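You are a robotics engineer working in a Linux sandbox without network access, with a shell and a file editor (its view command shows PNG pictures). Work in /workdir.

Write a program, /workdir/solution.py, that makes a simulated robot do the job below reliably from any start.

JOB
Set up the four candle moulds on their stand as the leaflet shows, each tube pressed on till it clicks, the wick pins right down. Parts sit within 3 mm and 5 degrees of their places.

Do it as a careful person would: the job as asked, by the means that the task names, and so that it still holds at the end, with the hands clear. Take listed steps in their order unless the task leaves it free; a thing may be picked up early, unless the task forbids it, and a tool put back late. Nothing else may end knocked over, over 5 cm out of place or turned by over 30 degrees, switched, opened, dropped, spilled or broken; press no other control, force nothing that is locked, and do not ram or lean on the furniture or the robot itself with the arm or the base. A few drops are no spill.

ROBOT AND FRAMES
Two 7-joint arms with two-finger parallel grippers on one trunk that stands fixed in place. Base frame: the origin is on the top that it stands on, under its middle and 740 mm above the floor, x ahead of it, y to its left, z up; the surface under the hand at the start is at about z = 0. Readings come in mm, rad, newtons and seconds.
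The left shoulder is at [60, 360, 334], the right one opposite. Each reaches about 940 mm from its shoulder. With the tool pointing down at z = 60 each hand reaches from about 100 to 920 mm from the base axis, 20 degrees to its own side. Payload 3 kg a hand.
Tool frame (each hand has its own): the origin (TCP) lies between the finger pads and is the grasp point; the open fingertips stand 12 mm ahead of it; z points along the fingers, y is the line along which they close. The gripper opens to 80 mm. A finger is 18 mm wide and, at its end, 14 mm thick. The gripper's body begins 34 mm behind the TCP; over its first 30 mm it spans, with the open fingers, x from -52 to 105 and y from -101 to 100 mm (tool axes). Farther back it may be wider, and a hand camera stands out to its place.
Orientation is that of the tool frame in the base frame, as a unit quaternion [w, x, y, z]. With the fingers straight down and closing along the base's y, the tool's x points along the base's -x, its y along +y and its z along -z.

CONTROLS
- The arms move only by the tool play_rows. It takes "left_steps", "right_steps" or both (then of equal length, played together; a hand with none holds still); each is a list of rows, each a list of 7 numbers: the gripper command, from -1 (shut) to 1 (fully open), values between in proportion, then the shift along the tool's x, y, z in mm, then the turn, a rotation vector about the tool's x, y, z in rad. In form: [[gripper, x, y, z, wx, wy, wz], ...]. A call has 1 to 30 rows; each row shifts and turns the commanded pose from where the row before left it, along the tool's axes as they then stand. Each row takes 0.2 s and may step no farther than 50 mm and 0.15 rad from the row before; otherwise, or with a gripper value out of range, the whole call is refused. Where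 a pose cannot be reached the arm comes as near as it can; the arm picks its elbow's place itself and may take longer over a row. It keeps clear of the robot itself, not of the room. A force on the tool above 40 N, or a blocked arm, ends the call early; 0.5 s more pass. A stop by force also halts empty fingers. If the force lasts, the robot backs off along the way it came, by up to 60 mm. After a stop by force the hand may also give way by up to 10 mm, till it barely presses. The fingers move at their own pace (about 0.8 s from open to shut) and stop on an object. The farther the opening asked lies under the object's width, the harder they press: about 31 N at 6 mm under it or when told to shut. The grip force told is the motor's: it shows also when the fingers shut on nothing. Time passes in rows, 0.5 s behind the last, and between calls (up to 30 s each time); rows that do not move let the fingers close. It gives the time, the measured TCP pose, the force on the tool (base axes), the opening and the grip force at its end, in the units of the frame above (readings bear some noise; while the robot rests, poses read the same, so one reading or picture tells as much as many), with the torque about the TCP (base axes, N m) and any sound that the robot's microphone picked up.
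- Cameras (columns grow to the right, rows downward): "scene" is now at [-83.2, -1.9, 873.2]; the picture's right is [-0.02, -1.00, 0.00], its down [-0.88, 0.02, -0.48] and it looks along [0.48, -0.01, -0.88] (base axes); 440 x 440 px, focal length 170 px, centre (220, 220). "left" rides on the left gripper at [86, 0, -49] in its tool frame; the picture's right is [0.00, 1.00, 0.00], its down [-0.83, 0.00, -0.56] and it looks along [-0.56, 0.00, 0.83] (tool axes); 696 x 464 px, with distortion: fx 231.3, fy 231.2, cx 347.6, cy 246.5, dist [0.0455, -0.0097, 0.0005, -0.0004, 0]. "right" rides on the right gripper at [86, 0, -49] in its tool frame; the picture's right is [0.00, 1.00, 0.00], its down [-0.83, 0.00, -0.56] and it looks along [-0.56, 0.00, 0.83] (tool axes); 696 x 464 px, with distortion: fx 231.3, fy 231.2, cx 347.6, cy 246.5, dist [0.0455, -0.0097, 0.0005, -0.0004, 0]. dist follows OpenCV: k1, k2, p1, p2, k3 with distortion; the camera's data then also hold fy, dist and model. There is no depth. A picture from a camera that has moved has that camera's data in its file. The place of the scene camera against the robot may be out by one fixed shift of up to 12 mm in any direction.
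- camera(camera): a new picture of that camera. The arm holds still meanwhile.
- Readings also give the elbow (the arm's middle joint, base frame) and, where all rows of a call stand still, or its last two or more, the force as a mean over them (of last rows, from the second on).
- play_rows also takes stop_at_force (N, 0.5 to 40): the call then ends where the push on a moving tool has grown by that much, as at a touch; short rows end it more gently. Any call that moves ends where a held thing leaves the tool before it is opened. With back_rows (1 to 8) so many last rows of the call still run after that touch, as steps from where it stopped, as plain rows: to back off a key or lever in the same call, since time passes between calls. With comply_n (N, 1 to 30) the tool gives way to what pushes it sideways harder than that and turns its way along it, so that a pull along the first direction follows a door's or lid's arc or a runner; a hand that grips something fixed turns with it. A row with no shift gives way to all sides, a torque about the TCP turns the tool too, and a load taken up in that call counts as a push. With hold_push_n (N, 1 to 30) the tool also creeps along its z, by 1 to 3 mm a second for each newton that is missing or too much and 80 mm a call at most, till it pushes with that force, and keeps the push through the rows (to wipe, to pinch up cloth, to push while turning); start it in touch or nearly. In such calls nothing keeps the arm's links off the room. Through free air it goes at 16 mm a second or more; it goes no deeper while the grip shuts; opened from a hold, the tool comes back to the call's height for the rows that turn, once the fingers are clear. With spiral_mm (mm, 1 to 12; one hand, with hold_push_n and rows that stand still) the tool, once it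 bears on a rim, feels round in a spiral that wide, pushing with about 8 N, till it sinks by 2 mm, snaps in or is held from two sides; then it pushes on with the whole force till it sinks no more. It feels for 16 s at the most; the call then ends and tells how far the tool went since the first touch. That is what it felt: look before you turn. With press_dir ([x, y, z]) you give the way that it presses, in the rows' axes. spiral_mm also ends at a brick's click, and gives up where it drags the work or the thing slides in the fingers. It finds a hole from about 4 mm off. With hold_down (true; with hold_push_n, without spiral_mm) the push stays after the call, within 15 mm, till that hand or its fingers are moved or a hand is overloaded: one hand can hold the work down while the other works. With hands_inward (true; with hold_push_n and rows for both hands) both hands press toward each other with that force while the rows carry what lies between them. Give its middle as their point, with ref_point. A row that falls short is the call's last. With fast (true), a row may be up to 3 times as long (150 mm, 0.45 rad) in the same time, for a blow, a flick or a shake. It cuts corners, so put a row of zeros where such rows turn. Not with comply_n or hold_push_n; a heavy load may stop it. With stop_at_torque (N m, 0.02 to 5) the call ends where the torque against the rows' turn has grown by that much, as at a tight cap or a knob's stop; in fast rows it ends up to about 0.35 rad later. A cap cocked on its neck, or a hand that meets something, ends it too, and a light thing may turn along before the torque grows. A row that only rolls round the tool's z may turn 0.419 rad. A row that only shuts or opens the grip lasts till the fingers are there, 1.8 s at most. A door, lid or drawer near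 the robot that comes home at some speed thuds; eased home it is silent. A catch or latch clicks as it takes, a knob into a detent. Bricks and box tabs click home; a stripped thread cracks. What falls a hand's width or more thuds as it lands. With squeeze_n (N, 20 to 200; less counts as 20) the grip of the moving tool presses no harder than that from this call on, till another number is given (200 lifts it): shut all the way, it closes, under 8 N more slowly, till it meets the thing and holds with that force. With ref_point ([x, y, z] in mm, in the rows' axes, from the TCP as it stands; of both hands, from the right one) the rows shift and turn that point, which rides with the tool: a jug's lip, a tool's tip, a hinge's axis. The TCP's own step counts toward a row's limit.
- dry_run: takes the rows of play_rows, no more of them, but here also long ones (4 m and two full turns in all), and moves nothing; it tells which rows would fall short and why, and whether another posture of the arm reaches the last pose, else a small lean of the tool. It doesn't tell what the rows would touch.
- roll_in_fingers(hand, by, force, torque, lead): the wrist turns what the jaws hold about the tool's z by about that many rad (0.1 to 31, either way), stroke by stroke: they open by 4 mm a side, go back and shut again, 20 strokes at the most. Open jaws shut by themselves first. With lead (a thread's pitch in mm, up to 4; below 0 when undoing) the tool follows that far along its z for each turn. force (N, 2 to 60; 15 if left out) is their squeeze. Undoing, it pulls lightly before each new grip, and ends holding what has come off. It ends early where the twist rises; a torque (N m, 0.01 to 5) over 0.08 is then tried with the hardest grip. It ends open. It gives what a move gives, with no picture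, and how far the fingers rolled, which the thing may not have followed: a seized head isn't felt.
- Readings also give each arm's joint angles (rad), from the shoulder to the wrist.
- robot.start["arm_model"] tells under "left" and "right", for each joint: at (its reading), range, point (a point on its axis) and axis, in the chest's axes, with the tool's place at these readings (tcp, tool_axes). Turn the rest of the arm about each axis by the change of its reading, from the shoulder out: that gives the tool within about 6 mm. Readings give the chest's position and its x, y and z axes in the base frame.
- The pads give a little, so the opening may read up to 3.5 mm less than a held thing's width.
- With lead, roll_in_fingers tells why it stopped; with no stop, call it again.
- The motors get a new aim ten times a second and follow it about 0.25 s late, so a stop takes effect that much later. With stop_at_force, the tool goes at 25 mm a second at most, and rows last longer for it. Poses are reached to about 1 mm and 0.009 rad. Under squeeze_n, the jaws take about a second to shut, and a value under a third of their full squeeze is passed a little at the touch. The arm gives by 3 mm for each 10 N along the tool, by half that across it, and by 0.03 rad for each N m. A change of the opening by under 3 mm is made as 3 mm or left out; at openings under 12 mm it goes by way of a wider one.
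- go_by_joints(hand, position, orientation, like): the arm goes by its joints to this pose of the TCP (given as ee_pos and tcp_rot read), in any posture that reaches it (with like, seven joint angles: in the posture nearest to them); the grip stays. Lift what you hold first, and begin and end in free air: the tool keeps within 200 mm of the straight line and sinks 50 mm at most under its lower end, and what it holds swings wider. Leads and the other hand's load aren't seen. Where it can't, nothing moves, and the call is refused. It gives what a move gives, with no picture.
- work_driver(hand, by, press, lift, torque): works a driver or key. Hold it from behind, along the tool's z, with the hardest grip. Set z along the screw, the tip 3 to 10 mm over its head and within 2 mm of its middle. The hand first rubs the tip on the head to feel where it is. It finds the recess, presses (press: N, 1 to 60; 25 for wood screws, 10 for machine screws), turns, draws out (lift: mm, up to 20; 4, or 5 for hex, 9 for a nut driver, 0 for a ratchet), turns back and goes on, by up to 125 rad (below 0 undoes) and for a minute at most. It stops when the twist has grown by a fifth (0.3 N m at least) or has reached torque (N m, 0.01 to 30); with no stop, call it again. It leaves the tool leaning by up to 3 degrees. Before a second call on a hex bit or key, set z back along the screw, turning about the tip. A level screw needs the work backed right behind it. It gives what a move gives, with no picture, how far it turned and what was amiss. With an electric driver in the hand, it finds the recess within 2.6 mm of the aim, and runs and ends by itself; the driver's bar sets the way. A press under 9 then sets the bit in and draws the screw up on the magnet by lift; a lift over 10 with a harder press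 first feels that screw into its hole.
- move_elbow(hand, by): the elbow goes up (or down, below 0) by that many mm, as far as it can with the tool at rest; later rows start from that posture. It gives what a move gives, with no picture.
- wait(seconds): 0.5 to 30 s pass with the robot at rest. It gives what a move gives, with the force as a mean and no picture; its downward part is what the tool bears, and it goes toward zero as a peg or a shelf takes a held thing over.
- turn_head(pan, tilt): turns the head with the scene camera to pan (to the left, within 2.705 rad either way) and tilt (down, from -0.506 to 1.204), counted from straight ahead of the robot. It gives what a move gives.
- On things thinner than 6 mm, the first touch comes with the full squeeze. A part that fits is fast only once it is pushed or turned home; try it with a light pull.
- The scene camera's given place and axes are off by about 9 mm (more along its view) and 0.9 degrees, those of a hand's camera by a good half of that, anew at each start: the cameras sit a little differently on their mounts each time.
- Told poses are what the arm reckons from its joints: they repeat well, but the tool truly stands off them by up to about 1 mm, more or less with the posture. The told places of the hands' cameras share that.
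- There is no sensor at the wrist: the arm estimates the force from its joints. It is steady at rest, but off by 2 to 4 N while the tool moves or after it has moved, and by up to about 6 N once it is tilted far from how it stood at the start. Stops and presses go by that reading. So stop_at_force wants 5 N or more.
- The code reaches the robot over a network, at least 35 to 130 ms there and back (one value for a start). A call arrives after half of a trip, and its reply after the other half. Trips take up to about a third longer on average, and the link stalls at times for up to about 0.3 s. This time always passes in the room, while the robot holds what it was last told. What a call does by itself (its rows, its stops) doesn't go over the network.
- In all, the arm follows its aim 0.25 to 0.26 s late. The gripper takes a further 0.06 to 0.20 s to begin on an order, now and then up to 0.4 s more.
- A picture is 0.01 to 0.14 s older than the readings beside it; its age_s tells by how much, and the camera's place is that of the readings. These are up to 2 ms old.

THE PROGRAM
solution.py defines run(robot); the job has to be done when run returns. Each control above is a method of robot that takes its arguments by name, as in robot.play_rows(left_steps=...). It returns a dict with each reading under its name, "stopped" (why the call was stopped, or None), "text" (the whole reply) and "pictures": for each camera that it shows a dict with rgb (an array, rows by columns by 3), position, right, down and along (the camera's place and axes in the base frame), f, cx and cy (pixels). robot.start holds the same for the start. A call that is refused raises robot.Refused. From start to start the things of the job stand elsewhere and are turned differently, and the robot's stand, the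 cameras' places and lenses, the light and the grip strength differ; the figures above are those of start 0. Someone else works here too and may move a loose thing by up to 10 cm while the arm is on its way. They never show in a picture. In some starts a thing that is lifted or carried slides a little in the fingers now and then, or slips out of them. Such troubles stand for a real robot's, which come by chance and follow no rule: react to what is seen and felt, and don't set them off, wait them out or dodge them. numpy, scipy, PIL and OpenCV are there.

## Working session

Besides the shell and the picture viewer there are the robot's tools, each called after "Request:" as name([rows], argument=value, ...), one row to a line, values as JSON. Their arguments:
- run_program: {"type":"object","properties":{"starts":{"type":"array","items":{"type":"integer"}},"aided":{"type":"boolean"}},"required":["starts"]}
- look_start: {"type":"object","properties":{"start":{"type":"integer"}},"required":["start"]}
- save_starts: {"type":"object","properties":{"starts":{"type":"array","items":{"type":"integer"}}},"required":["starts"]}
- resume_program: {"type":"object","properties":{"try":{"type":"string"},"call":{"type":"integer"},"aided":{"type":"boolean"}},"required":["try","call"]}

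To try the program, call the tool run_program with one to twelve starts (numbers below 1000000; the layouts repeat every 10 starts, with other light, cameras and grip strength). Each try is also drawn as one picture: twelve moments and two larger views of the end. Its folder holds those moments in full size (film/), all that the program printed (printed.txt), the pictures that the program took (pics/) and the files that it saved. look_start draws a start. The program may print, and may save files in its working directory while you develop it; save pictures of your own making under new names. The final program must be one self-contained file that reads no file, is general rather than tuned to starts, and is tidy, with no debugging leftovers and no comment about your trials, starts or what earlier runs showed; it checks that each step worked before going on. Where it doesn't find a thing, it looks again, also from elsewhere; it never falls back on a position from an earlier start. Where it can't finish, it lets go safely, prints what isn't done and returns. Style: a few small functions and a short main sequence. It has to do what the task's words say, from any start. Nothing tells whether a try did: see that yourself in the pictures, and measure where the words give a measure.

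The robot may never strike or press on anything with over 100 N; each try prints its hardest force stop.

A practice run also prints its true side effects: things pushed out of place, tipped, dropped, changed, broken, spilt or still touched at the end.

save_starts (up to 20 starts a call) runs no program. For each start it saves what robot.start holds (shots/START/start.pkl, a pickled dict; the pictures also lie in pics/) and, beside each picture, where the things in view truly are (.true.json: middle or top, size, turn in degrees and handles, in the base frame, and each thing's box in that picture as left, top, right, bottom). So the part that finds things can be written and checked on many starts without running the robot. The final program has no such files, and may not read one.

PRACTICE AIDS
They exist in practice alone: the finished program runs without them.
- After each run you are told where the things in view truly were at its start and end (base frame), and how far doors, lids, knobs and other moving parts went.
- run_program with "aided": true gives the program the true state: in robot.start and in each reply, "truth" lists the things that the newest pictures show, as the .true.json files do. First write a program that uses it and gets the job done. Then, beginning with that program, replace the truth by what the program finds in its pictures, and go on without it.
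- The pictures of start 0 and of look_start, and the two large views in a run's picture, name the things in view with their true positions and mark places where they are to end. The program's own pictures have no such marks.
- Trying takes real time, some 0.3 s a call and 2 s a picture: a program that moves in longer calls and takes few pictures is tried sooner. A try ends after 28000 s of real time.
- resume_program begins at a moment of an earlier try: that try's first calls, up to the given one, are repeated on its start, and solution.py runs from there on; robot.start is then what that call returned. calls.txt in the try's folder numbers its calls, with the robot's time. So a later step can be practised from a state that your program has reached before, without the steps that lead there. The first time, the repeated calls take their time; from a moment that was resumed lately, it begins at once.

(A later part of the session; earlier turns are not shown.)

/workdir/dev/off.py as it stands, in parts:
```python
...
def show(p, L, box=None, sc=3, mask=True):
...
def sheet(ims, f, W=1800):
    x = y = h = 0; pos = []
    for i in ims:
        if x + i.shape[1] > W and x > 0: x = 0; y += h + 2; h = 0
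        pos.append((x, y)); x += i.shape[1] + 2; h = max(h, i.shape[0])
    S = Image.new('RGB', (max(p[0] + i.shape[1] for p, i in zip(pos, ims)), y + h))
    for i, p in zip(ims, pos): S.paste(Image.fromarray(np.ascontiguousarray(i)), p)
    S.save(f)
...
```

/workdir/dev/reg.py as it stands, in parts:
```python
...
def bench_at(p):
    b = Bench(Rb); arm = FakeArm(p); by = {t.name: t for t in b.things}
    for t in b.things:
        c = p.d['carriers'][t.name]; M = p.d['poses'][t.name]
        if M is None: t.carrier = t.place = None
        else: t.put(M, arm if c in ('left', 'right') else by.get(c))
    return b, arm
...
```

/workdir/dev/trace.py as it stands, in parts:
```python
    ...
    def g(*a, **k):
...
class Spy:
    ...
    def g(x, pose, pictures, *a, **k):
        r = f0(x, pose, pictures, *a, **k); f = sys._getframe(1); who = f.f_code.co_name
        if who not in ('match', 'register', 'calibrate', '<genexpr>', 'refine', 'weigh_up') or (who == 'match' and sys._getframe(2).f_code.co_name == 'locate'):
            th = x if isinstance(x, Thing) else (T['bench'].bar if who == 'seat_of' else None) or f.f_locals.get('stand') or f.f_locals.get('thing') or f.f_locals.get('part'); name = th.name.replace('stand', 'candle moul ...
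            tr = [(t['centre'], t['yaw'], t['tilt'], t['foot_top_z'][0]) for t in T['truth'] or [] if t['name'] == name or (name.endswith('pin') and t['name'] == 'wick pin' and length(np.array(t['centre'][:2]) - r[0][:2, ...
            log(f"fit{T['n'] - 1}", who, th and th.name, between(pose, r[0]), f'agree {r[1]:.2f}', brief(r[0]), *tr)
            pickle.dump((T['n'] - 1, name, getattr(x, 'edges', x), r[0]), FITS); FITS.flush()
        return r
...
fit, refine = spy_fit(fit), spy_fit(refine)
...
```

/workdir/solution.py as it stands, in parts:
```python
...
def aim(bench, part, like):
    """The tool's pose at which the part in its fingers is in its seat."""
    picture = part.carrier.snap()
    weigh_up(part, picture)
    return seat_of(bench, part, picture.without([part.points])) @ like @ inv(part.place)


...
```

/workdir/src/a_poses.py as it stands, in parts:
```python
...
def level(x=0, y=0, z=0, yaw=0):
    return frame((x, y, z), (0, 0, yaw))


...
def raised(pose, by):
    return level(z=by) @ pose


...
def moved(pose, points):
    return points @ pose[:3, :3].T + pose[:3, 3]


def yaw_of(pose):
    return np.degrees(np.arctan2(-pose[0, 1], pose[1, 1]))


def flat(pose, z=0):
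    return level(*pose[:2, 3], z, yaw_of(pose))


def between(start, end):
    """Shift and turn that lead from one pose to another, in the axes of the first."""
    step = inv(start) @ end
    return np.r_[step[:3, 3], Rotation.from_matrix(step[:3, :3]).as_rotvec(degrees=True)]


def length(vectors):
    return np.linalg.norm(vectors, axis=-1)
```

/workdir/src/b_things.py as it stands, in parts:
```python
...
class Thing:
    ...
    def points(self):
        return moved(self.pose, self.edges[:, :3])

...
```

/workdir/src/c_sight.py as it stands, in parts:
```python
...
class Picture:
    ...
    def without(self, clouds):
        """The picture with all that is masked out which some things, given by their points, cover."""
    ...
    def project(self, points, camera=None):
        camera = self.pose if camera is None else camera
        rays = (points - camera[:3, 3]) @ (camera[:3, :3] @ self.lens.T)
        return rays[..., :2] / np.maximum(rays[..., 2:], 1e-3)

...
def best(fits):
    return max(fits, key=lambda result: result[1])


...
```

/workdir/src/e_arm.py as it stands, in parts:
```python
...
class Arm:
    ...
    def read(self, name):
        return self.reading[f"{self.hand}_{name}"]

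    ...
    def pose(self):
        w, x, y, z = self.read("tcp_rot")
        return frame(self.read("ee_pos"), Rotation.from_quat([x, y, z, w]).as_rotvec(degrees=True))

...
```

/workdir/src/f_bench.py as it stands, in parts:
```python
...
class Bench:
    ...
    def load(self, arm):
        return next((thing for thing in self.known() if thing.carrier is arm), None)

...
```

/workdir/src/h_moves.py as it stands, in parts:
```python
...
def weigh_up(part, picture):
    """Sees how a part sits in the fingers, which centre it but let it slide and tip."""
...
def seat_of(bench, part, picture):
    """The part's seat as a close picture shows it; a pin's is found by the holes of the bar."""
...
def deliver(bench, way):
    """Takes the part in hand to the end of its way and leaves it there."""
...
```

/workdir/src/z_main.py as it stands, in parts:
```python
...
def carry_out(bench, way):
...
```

View /workdir/v/a.png

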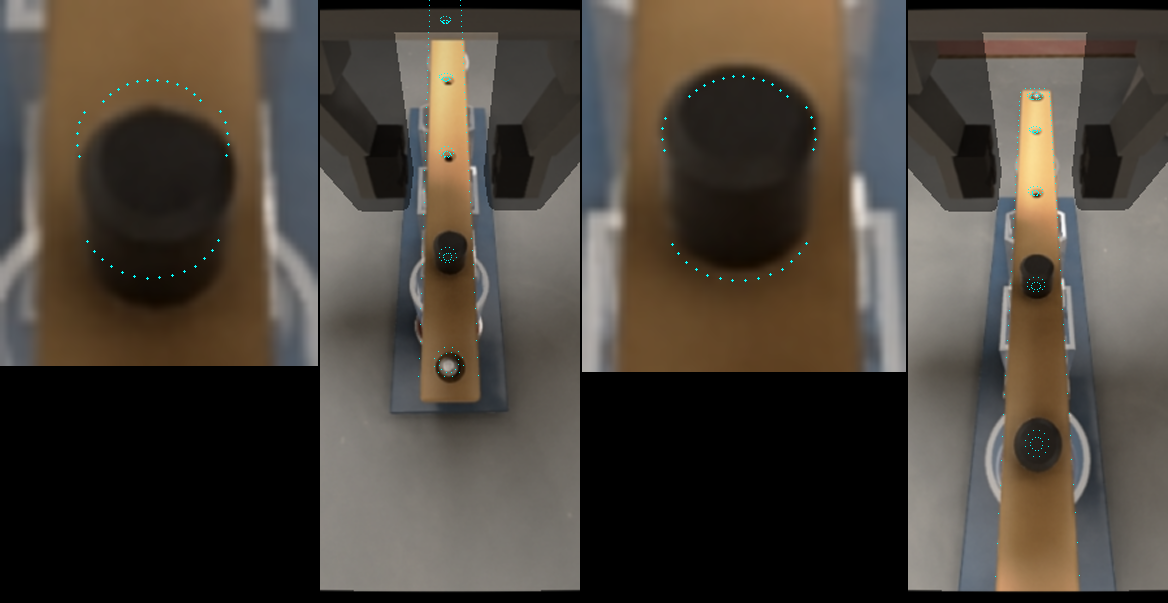

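```bash
cd /workdir; cat > /tmp/p.py <<'E'
exec(open('/workdir/dev/reg.py').read().split("if __name__")[0])
out=[]
fs=sorted(glob.glob('runs/024*/p*aim.pkl')+glob.glob('runs/024*/p*deliver.pkl')+glob.glob('runs/020*/p*deliver.pkl'))
for f in fs[int(sys.argv[1])::2]:
    d=pickle.load(open(f,'rb'))
    if d['carriers']['wick bar']!='candle mould stand' and d['carriers']['wick bar']!='stand': continue
    if not any(k.endswith('pin') and v in('left','right','stand') for k,v in d['carriers'].items()): continue
    p=load(f); b,arm=bench_at(p); t=b.load(arm); aimed=bool(t)
    t=t or min([x for x in b.pins if x.carrier is b.stand],key=lambda x:length(x.pose[:2,3]-arm.pose[:2,3]))
    if aimed: weigh_up(t,p); q=p.without([t.points])
    else: q=p
    q=q.without(pin.points[pin.edges[:,2]>120] for pin in b.pins if pin.carrier is b.stand)
    tb=[x for x in p.d['truth'] if x['name']=='wick bar']
    if not tb: continue
    B=flat(b.bar.pose,122); cross=b.bar.edges[abs(b.bar.edges[:,3])>0.5]
    r0=fit(b.bar.edges,B,[q],(1,2,0,0,0,.5),(4,3,2))
    r1=best(fit(b.bar.edges,B@level(x),[q],(1,2,0,0,0,.5),(4,3,2)) for x in (-3,0,3))
    tip=None
    if aimed:
        tr=[x for x in p.d['truth'] if x['name']=='wick pin' and x['foot_top_z'][0]>100]
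        if tr: tip=((moved(t.pose,np.array([0,0,70.5]))-tr[0]['centre'])@B[:3,0])
    out.append((f,aimed,[(r[0][:2,3]-tb[0]['centre'][:2])@B[:2,0] for r in (r0,r1)],[r0[1],r1[1]],tip))
pickle.dump(out,open(f'/tmp/out{sys.argv[1]}.pkl','wb'))
E
python /tmp/p.py 0 & python /tmp/p.py 1; wait; python - <<'E'
import pickle,numpy as np
np.set_printoptions(precision=2,suppress=True)
o=sorted(pickle.load(open('/tmp/out0.pkl','rb'))+pickle.load(open('/tmp/out1.pkl','rb')),key=lambda x:x[0])
for a in (True,False):
    e=np.array([x[2] for x in o if x[1]==a]); g=np.array([x[3] for x in o if x[1]==a]); print(a,len(e),'mean',e.mean(0),'sd',e.std(0),'max',abs(e).max(0),'agree',g.min(0),np.median(g,0))
e=np.array([np.array(x[2])-x[4] for x in o if x[4] is not None]); print('rel',e.mean(0),e.std(0),abs(e).max(0))
for x in o:
    if abs(x[2][0]-x[2][1])>.5 or abs(x[2][0])>2.2: print(x[0][5:],np.array(x[2]),np.array(x[3]),x[4] and round(x[4],1))
E
```

```text
True 70 mean [ 0.15 -0.11] sd [0.91 1.68] max [2.65 4.16] agree [0.71 0.77] [0.9  0.91]
False 32 mean [0.02 0.07] sd [0.74 1.03] max [2.91 3.55] agree [0.52 0.56] [0.83 0.83]
rel [ 0.09 -0.18] [0.74 1.69] [2.34 4.27]
024_start110/p077_left_aim.pkl [ 0.17 -2.83] [0.98 0.98] -0.1
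024_start111/p066_left_aim.pkl [-0.56  2.44] [0.96 0.98] 0.1
024_start111/p067_left_aim.pkl [-0.56 -3.56] [0.94 0.98] -0.0
024_start111/p071_left_aim.pkl [-0.56  2.44] [0.96 0.98] -0.3
024_start111/p072_left_aim.pkl [-0.56 -3.56] [1. 1.] 0.1
024_start112/p090_left_aim.pkl [ 1.16 -1.84] [0.96 0.98] 0.2
024_start112/p091_left_aim.pkl [ 1.16 -1.84] [0.88 0.91] 0.7
024_start112/p092_left_deliver.pkl [ 0.21 -0.38] [0.84 0.85] None
024_start112/p095_left_aim.pkl [1.16 4.16] [0.96 0.98] 1.0
024_start113/p071_left_deliver.pkl [ 0.17 -0.35] [0.75 0.76] None
024_start113/p076_left_deliver.pkl [0.58 1.18] [0.75 0.76] None
024_start113/p080_left_aim.pkl [ 0.26 -2.74] [0.93 0.98] -0.7
024_start114/p062_left_deliver.pkl [2.91 2.91] [0.68 0.68] None
024_start114/p065_left_aim.pkl [1.97 0.11] [0.71 0.89] 1.1
024_start114/p066_left_aim.pkl [2.65 0.07] [0.74 0.93] 0.4
024_start114/p067_left_deliver.pkl [-0.52 -1.03] [0.85 0.86] None
024_start114/p070_left_aim.pkl [ 1.46 -1.54] [0.94 0.98] 0.2
024_start114/p071_left_aim.pkl [ 1.46 -1.54] [0.93 0.98] 1.0
024_start114/p072_left_deliver.pkl [-0.54 -1.06] [0.77 0.77] None
024_start114/p077_left_aim.pkl [ 1.46 -1.54] [0.98 1.  ] 0.4
024_start114/p078_left_aim.pkl [ 1.46 -1.54] [0.96 0.98] 0.7
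024_start114/p079_left_deliver.pkl [-0.15 -0.99] [0.74 0.79] None
024_start117/p066_left_aim.pkl [-1.95  0.12] [0.78 0.89] 0.4
024_start117/p067_left_aim.pkl [-1.96  0.07] [0.74 0.91] 0.0
024_start117/p071_left_aim.pkl [0.44 3.44] [0.96 0.98] 0.0
024_start117/p072_left_aim.pkl [0.44 3.44] [0.96 1.  ] 0.7
024_start117/p076_left_aim.pkl [ 0.44 -2.56] [0.92 0.96] 0.7
024_start117/p077_left_aim.pkl [ 0.44 -2.56] [0.96 0.98] 0.3
024_start118/p071_left_aim.pkl [-1.09  1.91] [0.98 0.98] -0.7
024_start118/p072_left_aim.pkl [-1.09 -4.09] [0.89 0.91] -0.3
024_start119/p067_left_aim.pkl [0.95 3.95] [0.87 0.94] -0.3
024_start119/p068_left_aim.pkl [0.95 3.95] [0.94 0.98] 0.3
024_start119/p073_left_aim.pkl [ 0.95 -2.05] [0.91 0.96] 0.7
024_start119/p075_left_deliver.pkl [-1.02  3.55] [0.52 0.56] None
```

```bash
cd /workdir; for s in 110 114 119; do grep -B3 -A6 "lower => 1[12][0-9]" runs/024_start$s/log.txt | cut -c14-190; echo; done
```

```text
  fit60 weigh [-0.4  0.3  0.4  0.1  0.  -0. ] [318.3 106.4 147.9]@-87.7 ([319.0, 106.0], 147.0, -87.0, 0)
  fit60 seat_of wick bar [-0.5 -0.8  0.   0.   0.  -0.2] agree 0.84 [320.9  34.3 122. ]@-88.1 ([322.0, 34.0, 129.0], -88.0, 0, 122.0)
   ~ [318.2, 139.9, 270.3] [0.8, 1.4, -0.9] 14.8 stopped in row 5 (left hand): touch
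  lower => 120.19
  fit61 weigh [-1.2 -1.1 -0.2 -0.5  0.5 -0. ] [318.5 106.7 158.3]@-88.2 ([319.0, 106.0], 158.0, -88.0, 0)
  fit61 seat_of wick bar [ 0.1 -0.9  0.   0.   0.  -0.2] agree 0.80 [320.9  33.7 122. ]@-88.1 ([322.0, 34.0, 129.0], -88.0, 0, 122.0)
  fit62 weigh [-0.3 -0.4  0.2 -0.   0.  -0. ] [318.5 106.7 148.2]@-88.2 ([319.0, 106.0], 148.0, -88.0, 0)
  fit62 seat_of wick bar [-0.6 -1.1  0.   0.   0.  -0.2] agree 0.88 [320.6  34.4 122. ]@-88.1 ([322.0, 34.0, 129.0], -88.0, 0, 122.0)
   ~ [318.0, 139.7, 150.7] [0.6, 0.5, 0.8] 14.8 stopped in row 29 (left hand): touch
  lower => 0.59

  fit76 weigh [-0.5  0.5  0.3  0.1  0.1 -0. ] [290.  -25.1 148.1]@-91.3 ([290.0, -24.0], 148.0, -91.0, 1)
  fit76 seat_of wick bar [-0.  -0.1  0.   0.   0.  -0.2] agree 1.00 [291.3  46.5 122. ]@-91.8 ([292.0, 48.0, 129.0], 88.0, 0, 122.0)
   ~ [288.6, -64.6, 271.4] [-0.5, 0.8, -0.6] 14.9 stopped in row 5 (left hand): touch
  lower => 119.63
  fit77 weigh [-3.   0.3  0.2  0.   1.1 -0. ] [287.2 -23.1 158.5]@-91.8 ([288.0, -24.0], 158.0, -91.0, 1)
  fit77 seat_of wick bar [-0.  -0.2  0.   0.   0.  -0.3] agree 0.98 [291.1  46.5 122. ]@-91.8 ([291.0, 48.0, 129.0], 88.0, 0, 122.0)
  fit78 weigh [ 0.4 -0.1 -0.7  0.   0.   0. ] [289.7 -25.6 148.1]@-91.8 ([290.0, -25.0], 148.0, -91.0, 0)
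  fit78 seat_of wick bar [-0.  -0.3  0.   0.   0.  -0.2] agree 0.96 [291.   46.5 122. ]@-91.8 ([291.0, 48.0, 129.0], 88.0, 0, 122.0)
   ~ [287.4, -62.6, 151.9] [1.2, -0.4, 2.2] 15.0 stopped in row 29 (left hand): touch
  lower => -0.43

  fit67 weigh [-0.6 -0.   0.3 -0.1  0.2  0. ] [323.4  17.5 148. ]@-80.1 ([324.0, 17.0], 148.0, -80.0, 0)
  fit67 seat_of wick bar [ 0.  -0.2  0.   0.   0.   0.3] agree 0.87 [322.9  17.  122. ]@-79.9 ([323.0, 18.0, 129.0], -80.0, 0, 122.0)
   ~ [329.4, -19.3, 270.8] [-1.5, -1.6, 0.5] 14.8 stopped in row 5 (left hand): touch
  lower => 119.75
  fit68 weigh [-1.5 -0.3  0.3 -0.   0.6  0. ] [323.1  19.4 158.1]@-79.6 ([323.0, 19.0], 158.0, -80.0, 0)
  fit68 seat_of wick bar [ 0.  -0.3  0.   0.   0.   0.4] agree 0.94 [322.8  17.  122. ]@-79.8 ([323.0, 18.0, 129.0], -80.0, 0, 122.0)
  fit69 weigh [0.  0.2 0.1 0.1 0.  0. ] [323.5  17.2 148.3]@-79.6 ([324.0, 17.0], 148.0, -80.0, 0)
  fit69 seat_of wick bar [ 0.  -0.3  0.   0.   0.   0.4] agree 0.93 [322.8  17.  122. ]@-79.8 ([323.0, 18.0, 129.0], -80.0, 0, 122.0)
   ~ [329.9, -18.0, 150.8] [-0.4, -2.5, 2.0] 14.8 stopped in row 29 (left hand): touch
  lower => 0.12
```

```bash
cd /workdir; cat > /tmp/p.py <<'E'
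exec(open('/workdir/dev/reg.py').read().split("if __name__")[0])
S=defaultdict(list)
for f in sorted(glob.glob('runs/02[0-4]*/p*deliver.pkl')+glob.glob('runs/02[0-4]*/p*carry_out.pkl')+glob.glob('runs/017*/p*carry_out.pkl')):
    p=load(f); b,arm=bench_at(p)
    c=[x for x in b.parts if x.carrier is b.stand and x.kind!='tube']
    if not c: continue
    k=[x for x in c if x.kind=='pin'] or [x for x in c if x.kind=='bar'] or c
    t=min(k,key=lambda x:length(x.pose[:2,3]-arm.pose[:2,3]))
    try: seat=seat_of(b,t,p)
    except NotDone: print(f,'no stand'); continue
    E=t.edges[t.edges[:,2]>(120 if t.kind=='pin' else 5)]
    r=fit(E,seat,[p],(2,1,3,0,0,0) if t.kind=='pin' else (1,1,3,1,1,2),(6,3,2))
    d=moved(r[0],E[:,:3])-moved(seat,E[:,:3])
    S[t.kind].append((r[1],d[:,2].max(),d[:,2].min(),length(d[:,:2]).max(),f[5:]))
for k,v in S.items():
    a=np.array([x[:4] for x in v]); print(k,len(a),'min',a.min(0),'med',np.median(a,0),'max',a.max(0),min(v)[4],max(v,key=lambda x:x[1])[4])
E
python /tmp/p.py
```

```text
foot 172 min [ 0.25 -4.18 -4.48  0.1 ] med [0.85 0.36 0.18 0.6 ] max [1.   6.86 6.14 2.91] 020_start108/p067_left_carry_out.pkl 020_start109/p042_left_carry_out.pkl
bar 23 min [ 0.75 -0.72 -2.95  0.15] med [ 0.87 -0.07 -1.45  0.9 ] max [ 0.94  0.75 -0.21  1.56] 017_start5/p086_right_carry_out.pkl 024_start111/p053_right_deliver.pkl
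pin 93 min [ 0.81 -1.53 -1.53  0.11] med [0.92 0.27 0.27 0.59] max [1.   1.66 1.66 3.21] 017_start3/p068_left_carry_out.pkl 024_start118/p058_left_deliver.pkl
```

```bash
cd /workdir; cat > /tmp/p.py <<'E'
exec(open('/workdir/dev/reg.py').read().split("if __name__")[0])
S=defaultdict(list)
for f in sorted(glob.glob('runs/02[0-4]*/p*deliver.pkl')+glob.glob('runs/02[0-4]*/p*carry_out.pkl')+glob.glob('runs/017*/p*carry_out.pkl')):
    p=load(f); b,arm=bench_at(p)
    c=[x for x in b.parts if x.carrier is b.stand and x.kind!='tube']
    if not c: continue
    k=[x for x in c if x.kind=='pin'] or [x for x in c if x.kind=='bar'] or c
    t=min(k,key=lambda x:length(x.pose[:2,3]-arm.pose[:2,3]))
    if length(t.pose[:2,3]-arm.pose[:2,3])>20 and t.kind!='bar': continue
    seat0=seat_of(b,t,p); E=t.edges[t.edges[:,2]>(120 if t.kind=='pin' else 5)]
    for h in (0,4.6,8,16):
        seat=raised(seat0,-h)
        r=best(fit(E,raised(seat,k),[p],(2,1,3,0,0,0) if t.kind=='pin' else (1,1,3,1,1,2),(6,3,2)) for k in (0,5,10,15))
        d=moved(r[0],E[:,:3])-moved(seat,E[:,:3])
        S[t.kind,h].append((r[1],d[:,2].max(),length(d[:,:2]).max(),f[5:]))
        if h==0 and (r[1]<.6 or d[:,2].max()>3): print(f[5:],t.name,r[1],d[:,2].max(),[(x['foot_top_z'],x['tilt']) for x in p.d['truth'] if x['name']==t.name])
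for k,v in sorted(S.items()):
    a=np.array([x[:3] for x in v]); print(k,len(a),'min',a.min(0),'med',np.median(a,0),'max',a.max(0))
E
python /tmp/p.py
```

```text
017_start0/p037_left_carry_out.pkl round foot 0.42592592592592593 1.0972097424400715 [([11.0, 37.0], 0)]
017_start0/p047_left_carry_out.pkl hexagonal foot 0.5555555555555556 0.31966099486856336 [([11.0, 37.0], 0)]
017_start0/p058_left_carry_out.pkl oval foot 0.44642857142857145 10.663042493819987 [([11.0, 37.0], 0)]
017_start2/p037_left_carry_out.pkl round foot 0.6037735849056604 3.4362430795860597 [([11.0, 37.0], 0)]
017_start2/p042_right_carry_out.pkl square foot 0.5645161290322581 7.051370684003331 [([11.0, 37.0], 0)]
017_start2/p052_right_carry_out.pkl oval foot 0.43859649122807015 9.912463031229564 [([11.0, 37.0], 0)]
017_start3/p043_left_carry_out.pkl round foot 0.4230769230769231 -2.3888322788710994 [([11.0, 37.0], 0)]
017_start3/p058_right_carry_out.pkl oval foot 0.4107142857142857 3.237739290778027 [([11.0, 37.0], 0)]
017_start5/p066_left_carry_out.pkl round foot 0.48148148148148145 9.773015094686947 [([11.0, 37.0], 0)]
017_start5/p071_right_carry_out.pkl square foot 0.5161290322580645 2.5564940232509734 [([11.0, 37.0], 0)]
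017_start5/p076_left_carry_out.pkl hexagonal foot 0.46296296296296297 0.5986517062887593 [([11.0, 37.0], 0)]
017_start5/p081_left_carry_out.pkl oval foot 0.39285714285714285 15.320075970205188 [([11.0, 37.0], 0)]
017_start6/p050_left_carry_out.pkl hexagonal foot 0.5909090909090909 16.19306801159477 [([11.0, 37.0], 0)]
017_start6/p055_right_carry_out.pkl oval foot 0.5 0.8530341549808256 [([11.0, 37.0], 0)]
017_start7/p040_left_carry_out.pkl round foot 0.48 17.33932147790788 [([11.0, 37.0], 0)]
017_start7/p045_right_carry_out.pkl square foot 0.6129032258064516 15.946998873122986 [([11.0, 37.0], 0)]
017_start7/p050_left_carry_out.pkl hexagonal foot 0.5185185185185185 0.6074864599418603 [([11.0, 37.0], 0)]
017_start7/p055_left_carry_out.pkl oval foot 0.375 16.988569306646625 [([11.0, 37.0], 0)]
017_start8/p040_left_carry_out.pkl round foot 0.5 5.125364467008943 [([11.0, 37.0], 0)]
017_start8/p045_left_carry_out.pkl square foot 0.5645161290322581 8.650920111776422 [([11.0, 37.0], 0)]
017_start8/p055_left_carry_out.pkl oval foot 0.375 12.843435869867662 [([11.0, 37.0], 0)]
017_start9/p037_left_carry_out.pkl round foot 0.5490196078431373 5.262831905043377 [([11.0, 37.0], 0)]
017_start9/p042_left_carry_out.pkl square foot 0.7419354838709677 12.576193822274593 [([11.0, 37.0], 0)]
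017_start9/p047_left_carry_out.pkl hexagonal foot 0.5925925925925926 0.8504987729718714 [([11.0, 37.0], 0)]
017_start9/p064_right_carry_out.pkl oval foot 0.5 9.63256901334367 [([11.0, 37.0], 0)]
020_start100/p036_right_carry_out.pkl square foot 0.46774193548387094 5.13876202136057 [([11.0, 37.0], 180)]
020_start101/p037_left_carry_out.pkl round foot 0.48148148148148145 0.46712397913903914 [([11.0, 37.0], 0)]
020_start101/p044_right_carry_out.pkl square foot 0.7096774193548387 17.812566354207473 [([11.0, 37.0], 0)]
020_start101/p064_left_carry_out.pkl hexagonal foot 0.5306122448979592 -0.6112820269624386 [([11.0, 37.0], 0)]
020_start101/p069_right_carry_out.pkl oval foot 0.4642857142857143 0.956726879592317 [([11.0, 37.0], 0)]
020_start102/p037_left_carry_out.pkl round foot 0.42592592592592593 1.5516782086282817 [([11.0, 37.0], 0)]
020_start102/p042_right_carry_out.pkl square foot 0.5967741935483871 9.601332257757264 [([11.0, 37.0], 0)]
020_start102/p052_right_carry_out.pkl oval foot 0.4482758620689655 13.255924909896294 [([11.0, 37.0], 0)]
020_start103/p043_left_carry_out.pkl round foot 0.6274509803921569 11.536113947102681 [([11.0, 37.0], 0)]
020_start103/p048_left_carry_out.pkl square foot 0.5 13.231723848794687 [([11.0, 37.0], 0)]
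020_start103/p053_left_carry_out.pkl hexagonal foot 0.6136363636363636 8.00990494370437 [([11.0, 37.0], 0)]
020_start103/p058_right_carry_out.pkl oval foot 0.39285714285714285 8.452488477359601 [([11.0, 37.0], 0)]
020_start104/p055_right_carry_out.pkl oval foot 0.47368421052631576 0.5552115440504011 [([11.0, 37.0], 0)]
020_start107/p040_left_carry_out.pkl round foot 0.41509433962264153 5.168382241639193 [([11.0, 37.0], 0)]
020_start107/p045_left_carry_out.pkl square foot 0.5806451612903226 2.807208131328764 [([11.0, 37.0], 0)]
020_start107/p050_left_carry_out.pkl hexagonal foot 0.5555555555555556 1.8106755373298569 [([11.0, 37.0], 0)]
020_start107/p055_left_carry_out.pkl oval foot 0.43859649122807015 11.288520819788062 [([11.0, 37.0], 0)]
020_start108/p052_left_carry_out.pkl round foot 0.4489795918367347 15.696522014528782 [([11.0, 37.0], 0)]
020_start108/p057_left_carry_out.pkl square foot 0.6774193548387096 8.508448619860005 [([11.0, 37.0], 0)]
020_start108/p062_left_carry_out.pkl hexagonal foot 0.5740740740740741 0.05660173391907364 [([11.0, 37.0], 0)]
020_start108/p067_left_carry_out.pkl oval foot 0.45614035087719296 15.481638127534211 [([11.0, 37.0], 0)]
020_start109/p037_left_carry_out.pkl round foot 0.5102040816326531 11.581327893451341 [([11.0, 37.0], 0)]
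020_start109/p042_left_carry_out.pkl square foot 0.6290322580645161 17.938143388342834 [([11.0, 37.0], 0)]
020_start109/p047_left_carry_out.pkl hexagonal foot 0.4444444444444444 1.131304618327949 [([11.0, 37.0], 0)]
020_start109/p052_right_carry_out.pkl oval foot 0.5 -0.6491080272705609 [([11.0, 37.0], 0)]
023_start8/p032_left_deliver.pkl square mould's pin 0.9166666666666666 3.72742994419292 []
024_start114/p032_left_deliver.pkl oval foot 0.5740740740740741 3.895498150697584 [([11.0, 42.0], 6)]
('bar', 0) 23 min [ 0.75 -0.72  0.15] med [ 0.87 -0.06  0.9 ] max [0.94 1.46 1.56]
('bar', 4.6) 23 min [0.74 3.84 0.14] med [0.85 4.51 0.9 ] max [0.93 6.07 1.56]
('bar', 8) 23 min [0.75 7.24 0.16] med [0.87 7.95 0.9 ] max [0.93 9.02 1.59]
('bar', 16) 23 min [ 0.75 15.28  0.15] med [ 0.86 15.93  0.9 ] max [ 0.93 16.75  1.58]
('foot', 0) 172 min [ 0.38 -2.39  0.1 ] med [0.85 0.63 0.6 ] max [ 1.   17.94  3.34]
('foot', 4.6) 172 min [ 0.37 -5.28  0.08] med [0.85 4.95 0.64] max [ 1.   17.73  3.26]
('foot', 8) 172 min [ 0.36 -4.23  0.1 ] med [0.85 8.35 0.63] max [ 1.   19.1   2.98]
('foot', 16) 172 min [ 0.3  -3.21  0.09] med [ 0.84 16.07  0.65] max [ 1.   17.79  3.18]
('pin', 0) 93 min [ 0.83 -1.53  0.11] med [0.92 0.31 0.66] max [1.   3.73 3.21]
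('pin', 4.6) 93 min [0.83 2.52 0.1 ] med [0.92 4.41 0.68] max [1.   8.46 3.25]
('pin', 8) 93 min [0.81 6.09 0.14] med [0.92 7.86 0.69] max [ 1.   10.98  3.48]
('pin', 16) 93 min [ 0.83 13.83  0.03] med [ 0.92 15.71  0.59] max [ 1.   17.04  3.05]
```

```bash
cd /workdir; grep -A14 "deliver  <oval foot left" runs/024_start114/log.txt | cut -c14-200; echo; grep -A30 "deliver  <square foot right.*[0-9]>" runs/024_start113/log.txt | cut -c14-250; echo;  grep -A20 "deliver  <square foot right.*[0-9]>" runs/024_start117/log.txt | cut -c14-250
```

```text
 deliver  <oval foot left cost 47 lean 20 shift 0 askew -0 [360.7 320.6  21.4]@-135.0 -> [288.  -59.5  31.7]@-91.8>
  fit30 weigh [ 0.7 -0.2 -0.7 -0.6  0.2  1.7] [287.9 -60.4 108.2]@-90.0 ([288.0, -57.0], 108.0, -92.0, 1)
  fit30 locate_stand stand [ 0.6  0.5  0.7 -0.  -0.1  0.1] agree 0.91 [291.9  47.8   0.7]@-91.7 ([292.0, 49.0, 70.0], -92.0, 0, 0.0)
  fit31 weigh [ 0.9 -0.1 -1.   0.  -1.1 -0.3] [288.7 -60.9  26.7]@-92.2 ([289.0, -57.0], 27.0, -94.0, 1)
  fit31 locate_stand stand [-0.7 -0.4 -0.1  0.   0.1 -0. ] agree 0.85 [291.5  48.5  -0.1]@-91.7 ([292.0, 49.0, 70.0], -92.0, 0, 0.0)
   ~ [288.7, -58.4, 35.9] [0.2, -0.5, -0.6] 39.1 stopped in row 5 (left hand): touch
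  lower => 2.02
  grip left 53.85 => 54.10
   fit32 locate_stand stand [ 1.   0.3 -0.1 -0.  -0.  -0.1] agree 0.90 [291.8  47.6  -0.1]@-91.8 ([292.0, 49.0, 70.0], -92.0, 0, 0.0)
   fit32 seated oval foot [ 0.  -0.2  2.4 -0.1  0.7 -0.4] agree 0.50 [288.2 -60.4  13.3]@-92.2 ([289.0, -56.0, 27.0], -93.0, 6, 11.0)
  seated => True
carry_out  <wick bar left cost 74 lean -0 shift -80 askew -0 [190.5 -71.1  15. ]@94.0 -> [440. 200.  15.]@-90.0 ASIDE>
 grip left 40.00 => 40.10
 fit33 match wick bar [-2.4  1.5 -1.5  0.   0.  -0.4] agree 0.83 [186.4  11.2  -1.5]@-86.4 ([186.0, 11.0, 7.0], -86.0, 0, 0.0)
 fit34 match wick bar [-0.6  0.2 -0.9  0.   0.   0.2] agree 0.85 [186.5  11.8  -0.9]@-86.2 ([186.0, 11.0, 7.0], -86.0, 0, 0.0)

 deliver  <square foot right cost 18 lean -0 shift 0 askew -0 [397.1 168.8  19. ]@160.5 -> [292.8  40.1  30. ]@95.6>
  fit23 weigh [ 0.5  0.  -0.6  0.1  1.2 -0.6] [292.6  41.4  52.3]@95.2 ([292.0, 41.0], 53.0, -174.0, 0)
  fit23 locate_stand stand [ 0.1  0.  -0.7  0.  -0.  -0. ] agree 0.89 [296.3   4.2  -0.7]@-84.5 ([295.0, 4.0, 70.0], -84.0, 0, 0.0)
  fit24 weigh [-3.7 -0.1  2.3 -0.1  4.2 -0. ] [293.7  36.3  29.8]@95.2 ([293.0, 39.0], 27.0, -174.0, 1)
  fit24 locate_stand stand [-0.2 -0.3 -0.2 -0.   0.1  0. ] agree 0.81 [296.    4.4  -0.2]@-84.5 ([295.0, 4.0, 70.0], -84.0, 0, 0.0)
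   ~ [292.1, 41.9, 33.3] [-1.2, -0.3, 0.8] 43.4 stopped in row 4 (right hand): touch
  lower => 5.01
  ~ [291.4, 38.1, 32.1] [-1.5, 0.5, 2.6] 43.4 the right tool went since the first touch: [-0.8, -3.9, -1.0] stopped in row 1 (right hand): it sank and bears again, or is held from two sides
   ~ [291.4, 38.1, 32.1] [-1.1, 0.4, 1.3] 43.4 stopped in row 2 (right hand): touch
  lower => 3.81
  fit25 weigh [-3.3 -0.   1.7 -0.   3.5 -0.1] [291.6  32.7  38.4]@94.8 ([291.0, 38.0], 33.0, -174.0, 5)
  fit25 locate_stand stand [ 0.2  0.2 -0.2  0.  -0.  -0. ] agree 0.77 [296.2   4.1  -0.2]@-84.5 ([295.0, 4.0, 70.0], -84.0, 0, 0.0)
  fit26 weigh [ 2.2  0.  -1.2 -0.1 -2.3 -0. ] [292.6  43.2  27.1]@95.4 ([292.0, 45.0], 22.0, -174.0, 9)
  fit26 locate_stand stand [-0.3 -0.2 -0.1 -0.  -0.  -0. ] agree 0.77 [296.    4.4  -0.1]@-84.5 ([295.0, 4.0, 70.0], -84.0, 0, 0.0)
   ~ [292.0, 42.2, 35.3] [0.0, 0.0, 0.3] 43.4 stopped in row 4 (right hand): touch
  lower => 7.39
  ~ [290.1, 51.7, 33.4] [1.0, -4.3, 9.4] 43.4 the right tool went since the first touch: [-1.9, 9.6, 1.0]
   ~ [290.0, 52.2, 33.5] [1.6, 0.0, 0.6] 43.4 stopped in row 2 (right hand): touch
  lower => 5.59
  fit27 weigh [-2.2 -0.   1.4  0.   2.   0.1] [289.3  48.8  38.5]@94.8 ([289.0, 53.0], 32.0, -175.0, 8)
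  fit27 locate_stand stand [-0.1  0.  -0.2 -0.  -0.   0. ] agree 0.85 [296.    4.4  -0.2]@-84.5 ([295.0, 4.0, 70.0], -84.0, 0, 0.0)
  fit28 weigh [ 2.4  0.  -1.2 -0.1 -2.3  0.1] [292.1  42.1  26.9]@95.7 ([291.0, 44.0], 22.0, -174.0, 9)
  fit28 locate_stand stand [-0.1  0.  -0.1 -0.  -0.  -0. ] agree 0.80 [296.    4.5  -0.1]@-84.5 ([295.0, 4.0, 70.0], -84.0, 0, 0.0)
   ~ [292.2, 42.4, 35.6] [-0.5, 1.2, 0.3] 43.4 stopped in row 4 (right hand): touch
  lower => 7.80
  ~ [292.4, 38.4, 31.9] [-9.5, -1.0, 12.0] 43.4 the right tool went since the first touch: [0.6, -4.0, -0.5]
   ~ [292.4, 39.5, 29.5] [-0.7, 0.1, 2.8] 43.4 stopped in row 3 (right hand): touch
  lower => 1.70
  grip right 58.00 => 58.30
   fit29 locate_stand stand [ 0.3  0.2 -0.2 -0.  -0.  -0.1] agree 0.97 [296.3   4.2  -0.2]@-84.5 ([295.0, 4.0, 70.0], -84.0, 0, 0.0)
   fit29 seated square foot [ 0.2  0.5  0.5 -0.2 -0.5  0.1] agree 0.94 [293.4  39.9  11.3]@-84.4 ([292.0, 40.0, 24.0], -174.0, 0, 11.0)

 deliver  <square foot right cost 20 lean -0 shift 0 askew -0 [320.8 280.7  19. ]@135.2 -> [334.   57.6  29.6]@86.2>
  fit20 weigh [-1.7  0.   1.7  0.   6.4 -0.1] [334.9  55.8 155.9]@86.0 ([335.0, 58.0], 154.0, -94.0, 1)
  fit20 locate_stand stand [ 0.1 -0.1 -0.6 -0.   0.   0.1] agree 0.92 [331.6  21.6  -0.6]@-93.7 ([331.0, 21.0, 70.0], -94.0, 0, 0.0)
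  fit21 weigh [-0.2  0.  -0.4  0.1 -0.4 -0.2] [334.1  57.   26.7]@86.4 ([334.0, 59.0], 23.0, -93.0, 6)
  fit21 locate_stand stand [-0.2  0.1 -0.7 -0.1  0.   0. ] agree 0.77 [331.7  21.8  -0.7]@-93.6 ([331.0, 21.0, 70.0], -94.0, 0, 0.0)
   ~ [333.6, 57.7, 32.8] [-1.6, 2.2, 1.1] 43.4 stopped in row 4 (right hand): touch
  lower => 4.76
  ~ [332.7, 54.4, 31.2] [-0.8, 4.3, 7.6] 43.4 the right tool went since the first touch: [-0.9, -3.5, -1.4]
   ~ [333.0, 54.8, 31.1] [0.1, 5.4, -0.1] 43.4 stopped in row 3 (right hand): touch
  lower => 3.06
  fit22 weigh [-3.7 -0.   1.8 -0.   6.1  0.2] [332.3  48.3  38.5]@85.9 ([333.0, 53.0], 35.0, -94.0, 1)
  fit22 locate_stand stand [ 0.2  0.2 -0.5 -0.1 -0.  -0. ] agree 0.93 [331.8  21.6  -0.5]@-93.7 ([331.0, 21.0, 70.0], -94.0, 0, 0.0)
  fit23 weigh [ 3.4  0.  -1.5  0.1 -3.5 -0.2] [335.   60.6  26. ]@86.3 ([335.0, 61.0], 22.0, -94.0, 7)
  fit23 locate_stand stand [-0.1 -0.3 -0.5 -0.1  0.   0. ] agree 0.84 [331.6  21.7  -0.5]@-93.6 ([331.0, 21.0, 70.0], -94.0, 0, 0.0)
   ~ [333.7, 57.0, 32.7] [-1.5, 0.8, 2.0] 43.4 stopped in row 4 (right hand): touch
  lower => 4.34
  ~ [332.8, 55.0, 30.7] [-0.8, 0.0, 7.3] 43.4 the right tool went since the first touch: [-0.8, -1.6, -1.7]
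   ~ [332.9, 54.8, 30.4] [-1.8, 1.3, -0.3] 43.4 stopped in row 2 (right hand): touch
  lower => 2.04
  grip right 58.00 => 58.30
   fit24 locate_stand stand [ 0.2 -0.1 -0.6 -0.   0.1 -0. ] agree 0.91 [331.5  21.6  -0.6]@-93.7 ([331.0, 21.0, 70.0], -94.0, 0, 0.0)
```

```bash
cd /workdir; cat > /tmp/p.py <<'E'
exec(open('/workdir/dev/reg.py').read().split("if __name__")[0])
ims=[]
for d,n in (('113',23),('113',24),('117',20),('114',31)):
    f=glob.glob(f'runs/024_start{d}/p0{n}*')[0]; p=load(f); b,arm=bench_at(p); t=b.load(arm); q=t.pose; tool=inv(t.place)
    for s in (0,-4,-8,4):
        r=refine(t,raised(q,s),[p],(2,0,1,.5,2,1.5),12,pivot=tool); print(d,n,s,between(q,r[0]),round(r[1],2))
    weigh_up(t,p); uv=p.project(t.points); bx=(*np.clip(uv.min(0)-25,0,None).astype(int),*np.minimum(uv.max(0)+25,(696,464)).astype(int))
    ims+=[show(p,[(t.edges,q)],box=bx,sc=2.6),show(p,[(t.edges,t.pose)],box=bx,sc=2.6)]
sheet(ims[::2]+ims[1::2],'v/a.png',1950)
E
python /tmp/p.py
```

```text
113 23 0 [ 0.54  0.02 -0.61  0.09  1.2  -0.64] 0.6
113 23 -4 [ 2.7  -0.02 -1.8  -0.03 -1.62 -0.97] 0.54
113 23 -8 [ 6.6   0.   -6.59  0.04 -0.29 -0.62] 0.3
113 23 4 [-2.17  0.01  3.16  0.06 -1.21 -0.53] 0.57
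113 24 0 [-0.36 -0.01  0.49 -0.05  0.1   0.29] 0.55
113 24 -4 [ 1.85  0.03 -0.67  0.01 -2.81  0.34] 0.48
113 24 -8 [ 6.49  0.04 -7.26 -0.12  1.68 -0.11] 0.24
113 24 4 [-3.73 -0.07  2.34 -0.11  4.22 -0.02] 0.65
117 20 0 [ 3.5  -0.01 -1.37  0.01  0.19 -0.12] 0.65
117 20 -4 [ 4.11  0.01 -1.74  0.01 -0.16 -0.17] 0.73
117 20 -8 [-0.95  0.02 -7.21  0.02  1.17 -0.59] 0.27
117 20 4 [-1.67  0.01  1.74  0.04  6.41 -0.12] 0.73
114 31 0 [-0.54  0.01 -0.49  0.01  0.26 -0.01] 0.58
114 31 -4 [ 0.9  -0.06 -1.03  0.01 -1.12 -0.35] 0.59
114 31 -8 [ 4.94 -0.17 -5.59  0.18  3.13 -0.48] 0.22
114 31 4 [-1.52 -0.07  0.09 -0.44  0.15  0.58] 0.55
```

View /workdir/v/a.png

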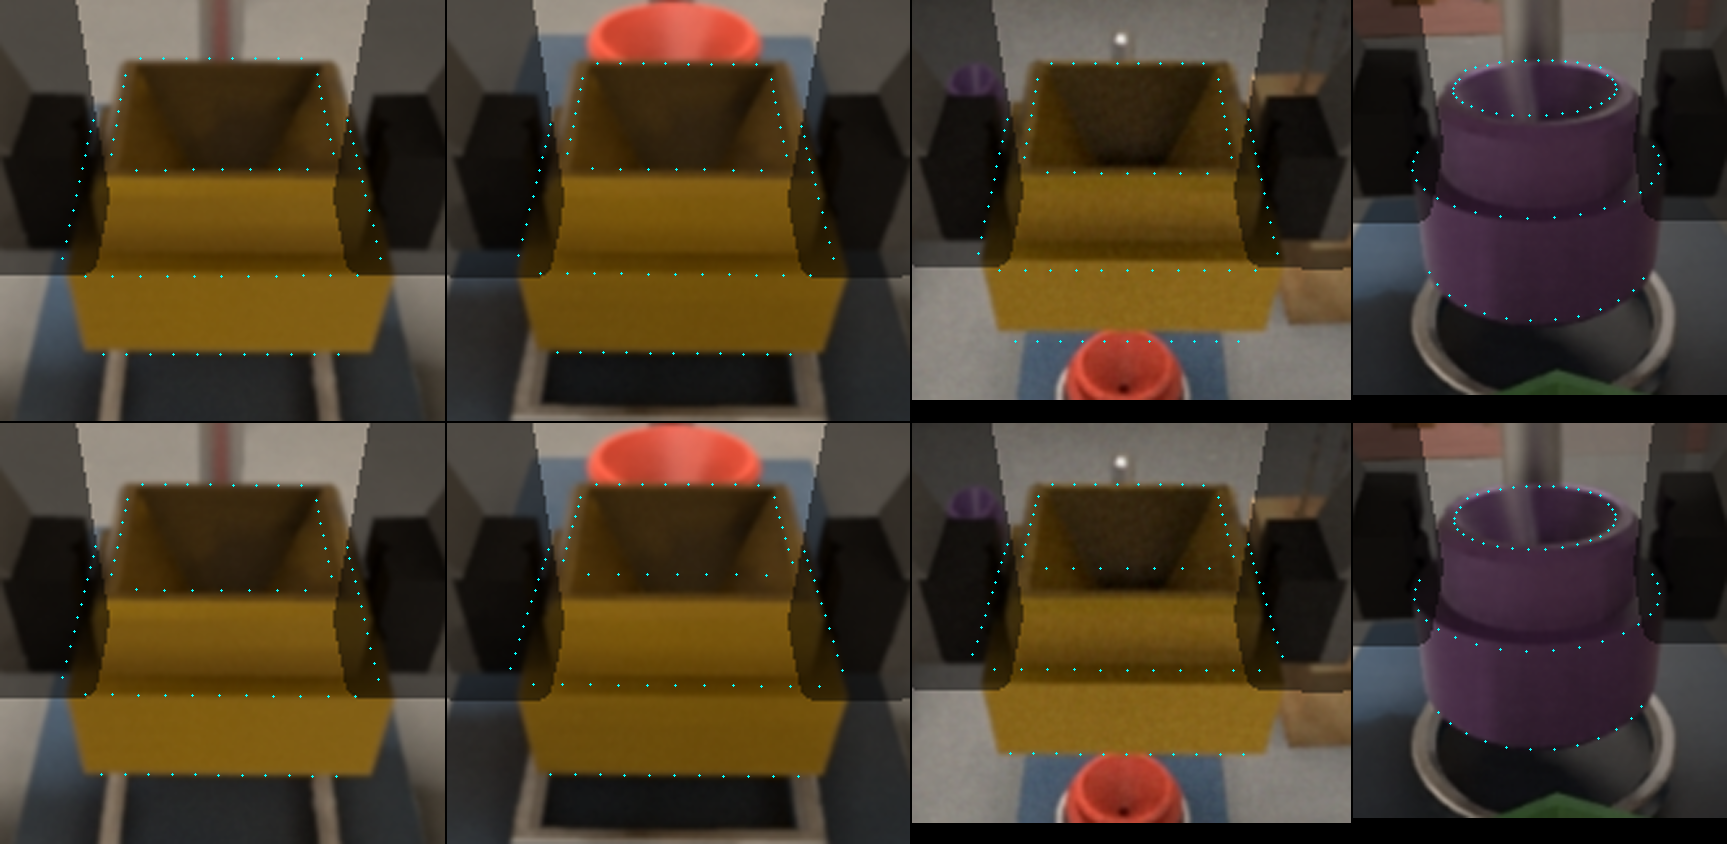

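```bash
cd /workdir; cat > dev/held.py <<'E'
# collects first and second aim pictures of held parts with the nominal in-hand place and the truth
exec(open('/workdir/dev/reg.py').read().split("if __name__")[0])
out=[]
for d in sorted(glob.glob('runs/01[5-9]*')+glob.glob('runs/02[0-9]*')):
    prev=''; nominal=None
    for f in sorted(glob.glob(d+'/p*.pkl')):
        tag=f.split('_')[-1][:-4]
        if tag=='aim':
            x=pickle.load(open(f,'rb')); name=[k for k,v in x.get('carriers',{}).items() if v==x['cam']]
            if name and x['truth'] and not name[0].endswith('pin'):
                tr=[t for t in x['truth'] if t['name']==name[0]]
                if prev!='aim': nominal=inv(x['tool'])@x['poses'][name[0]]; k=0
                k+=1
                if tr and k<=2 and tr[0]['tilt']<90: out.append((f,name[0],k,nominal,tr[0],x['tool']))
        prev=tag
pickle.dump(out,open('dev/held.pkl','wb'))
H={'foot':13,'tube':40,'bar':7}
for kind in H:
    R=[]
    for f,name,k,nom,t,tool in out:
        if name.endswith(kind) and k==1:
            q=tool@nom; e=(np.array(t['centre'])-moved(q,np.array([0,0,H[kind]])))@level(yaw=yaw_of(tool))[:3,:3]; R.append([*e,t['tilt']])
            if abs(e[0])>2.6 or abs(e[2])>2.2 or t['tilt']>2: print('  ',f[5:22],name,e.round(1),t['tilt'])
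    R=np.array(R); print(kind,len(R),'mean',R.mean(0),'sd',R.std(0))
E
python dev/held.py
```

```text
   015_start2/p030_l oval foot [-0.7  0.  -1.4] 3
   016_start4/p022_l hexagonal foot [-3.   0.8  0.6] 1
   017_start5/p056_l oval foot [-3.  -0.3 -0. ] 1
   017_start9/p017_r square foot [-3.  -0.  -0.5] 0
   020_start100/p039 hexagonal foot [-0.4 -0.2 -2.4] 1
   020_start101/p012 round foot [ 2.9 -0.2 -0.2] 0
   020_start103/p025 hexagonal foot [-1.2 -0.6 -4.5] 1
   020_start103/p033 oval foot [ 1.  -0.2 -5.5] 3
   020_start105/p022 hexagonal foot [ 0.1 -0.1 -5.8] 1
   020_start108/p037 hexagonal foot [ 0.1 -0.8 -3.9] 0
   021_start100/p014 hexagonal foot [-0.8 -0.1 -3.7] 1
   024_start110/p017 square foot [-0.6  0.  -3.6] 0
   024_start110/p022 hexagonal foot [-0.7 -0.5 -3.9] 1
   024_start112/p029 square foot [ 0.4  0.1 -2.9] 0
   024_start114/p030 oval foot [-2.7 -0.3 -0.8] 1
foot 138 mean [-0.57 -0.02 -0.15  0.36] sd [1.1  0.48 1.18 0.56]
   024_start114/p042 square tube [ 2.9 -0.4 -0.6] 0
tube 110 mean [ 0.08 -0.08  0.12  0.24] sd [0.8  0.51 0.53 0.45]
   016_start1/p068_r wick bar [ 6.7  0.8 -0.5] 0
   016_start7/p058_r wick bar [ 3.6 -0.8  0.3] 0
   017_start7/p058_r wick bar [-5.6 -0.4 -0.3] 1
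   024_start110/p054 wick bar [ 0.1  0.1 -4.9] 3
bar 25 mean [ 0.28  0.1  -0.08  0.32] sd [2.08 0.44 1.17 0.68]
```

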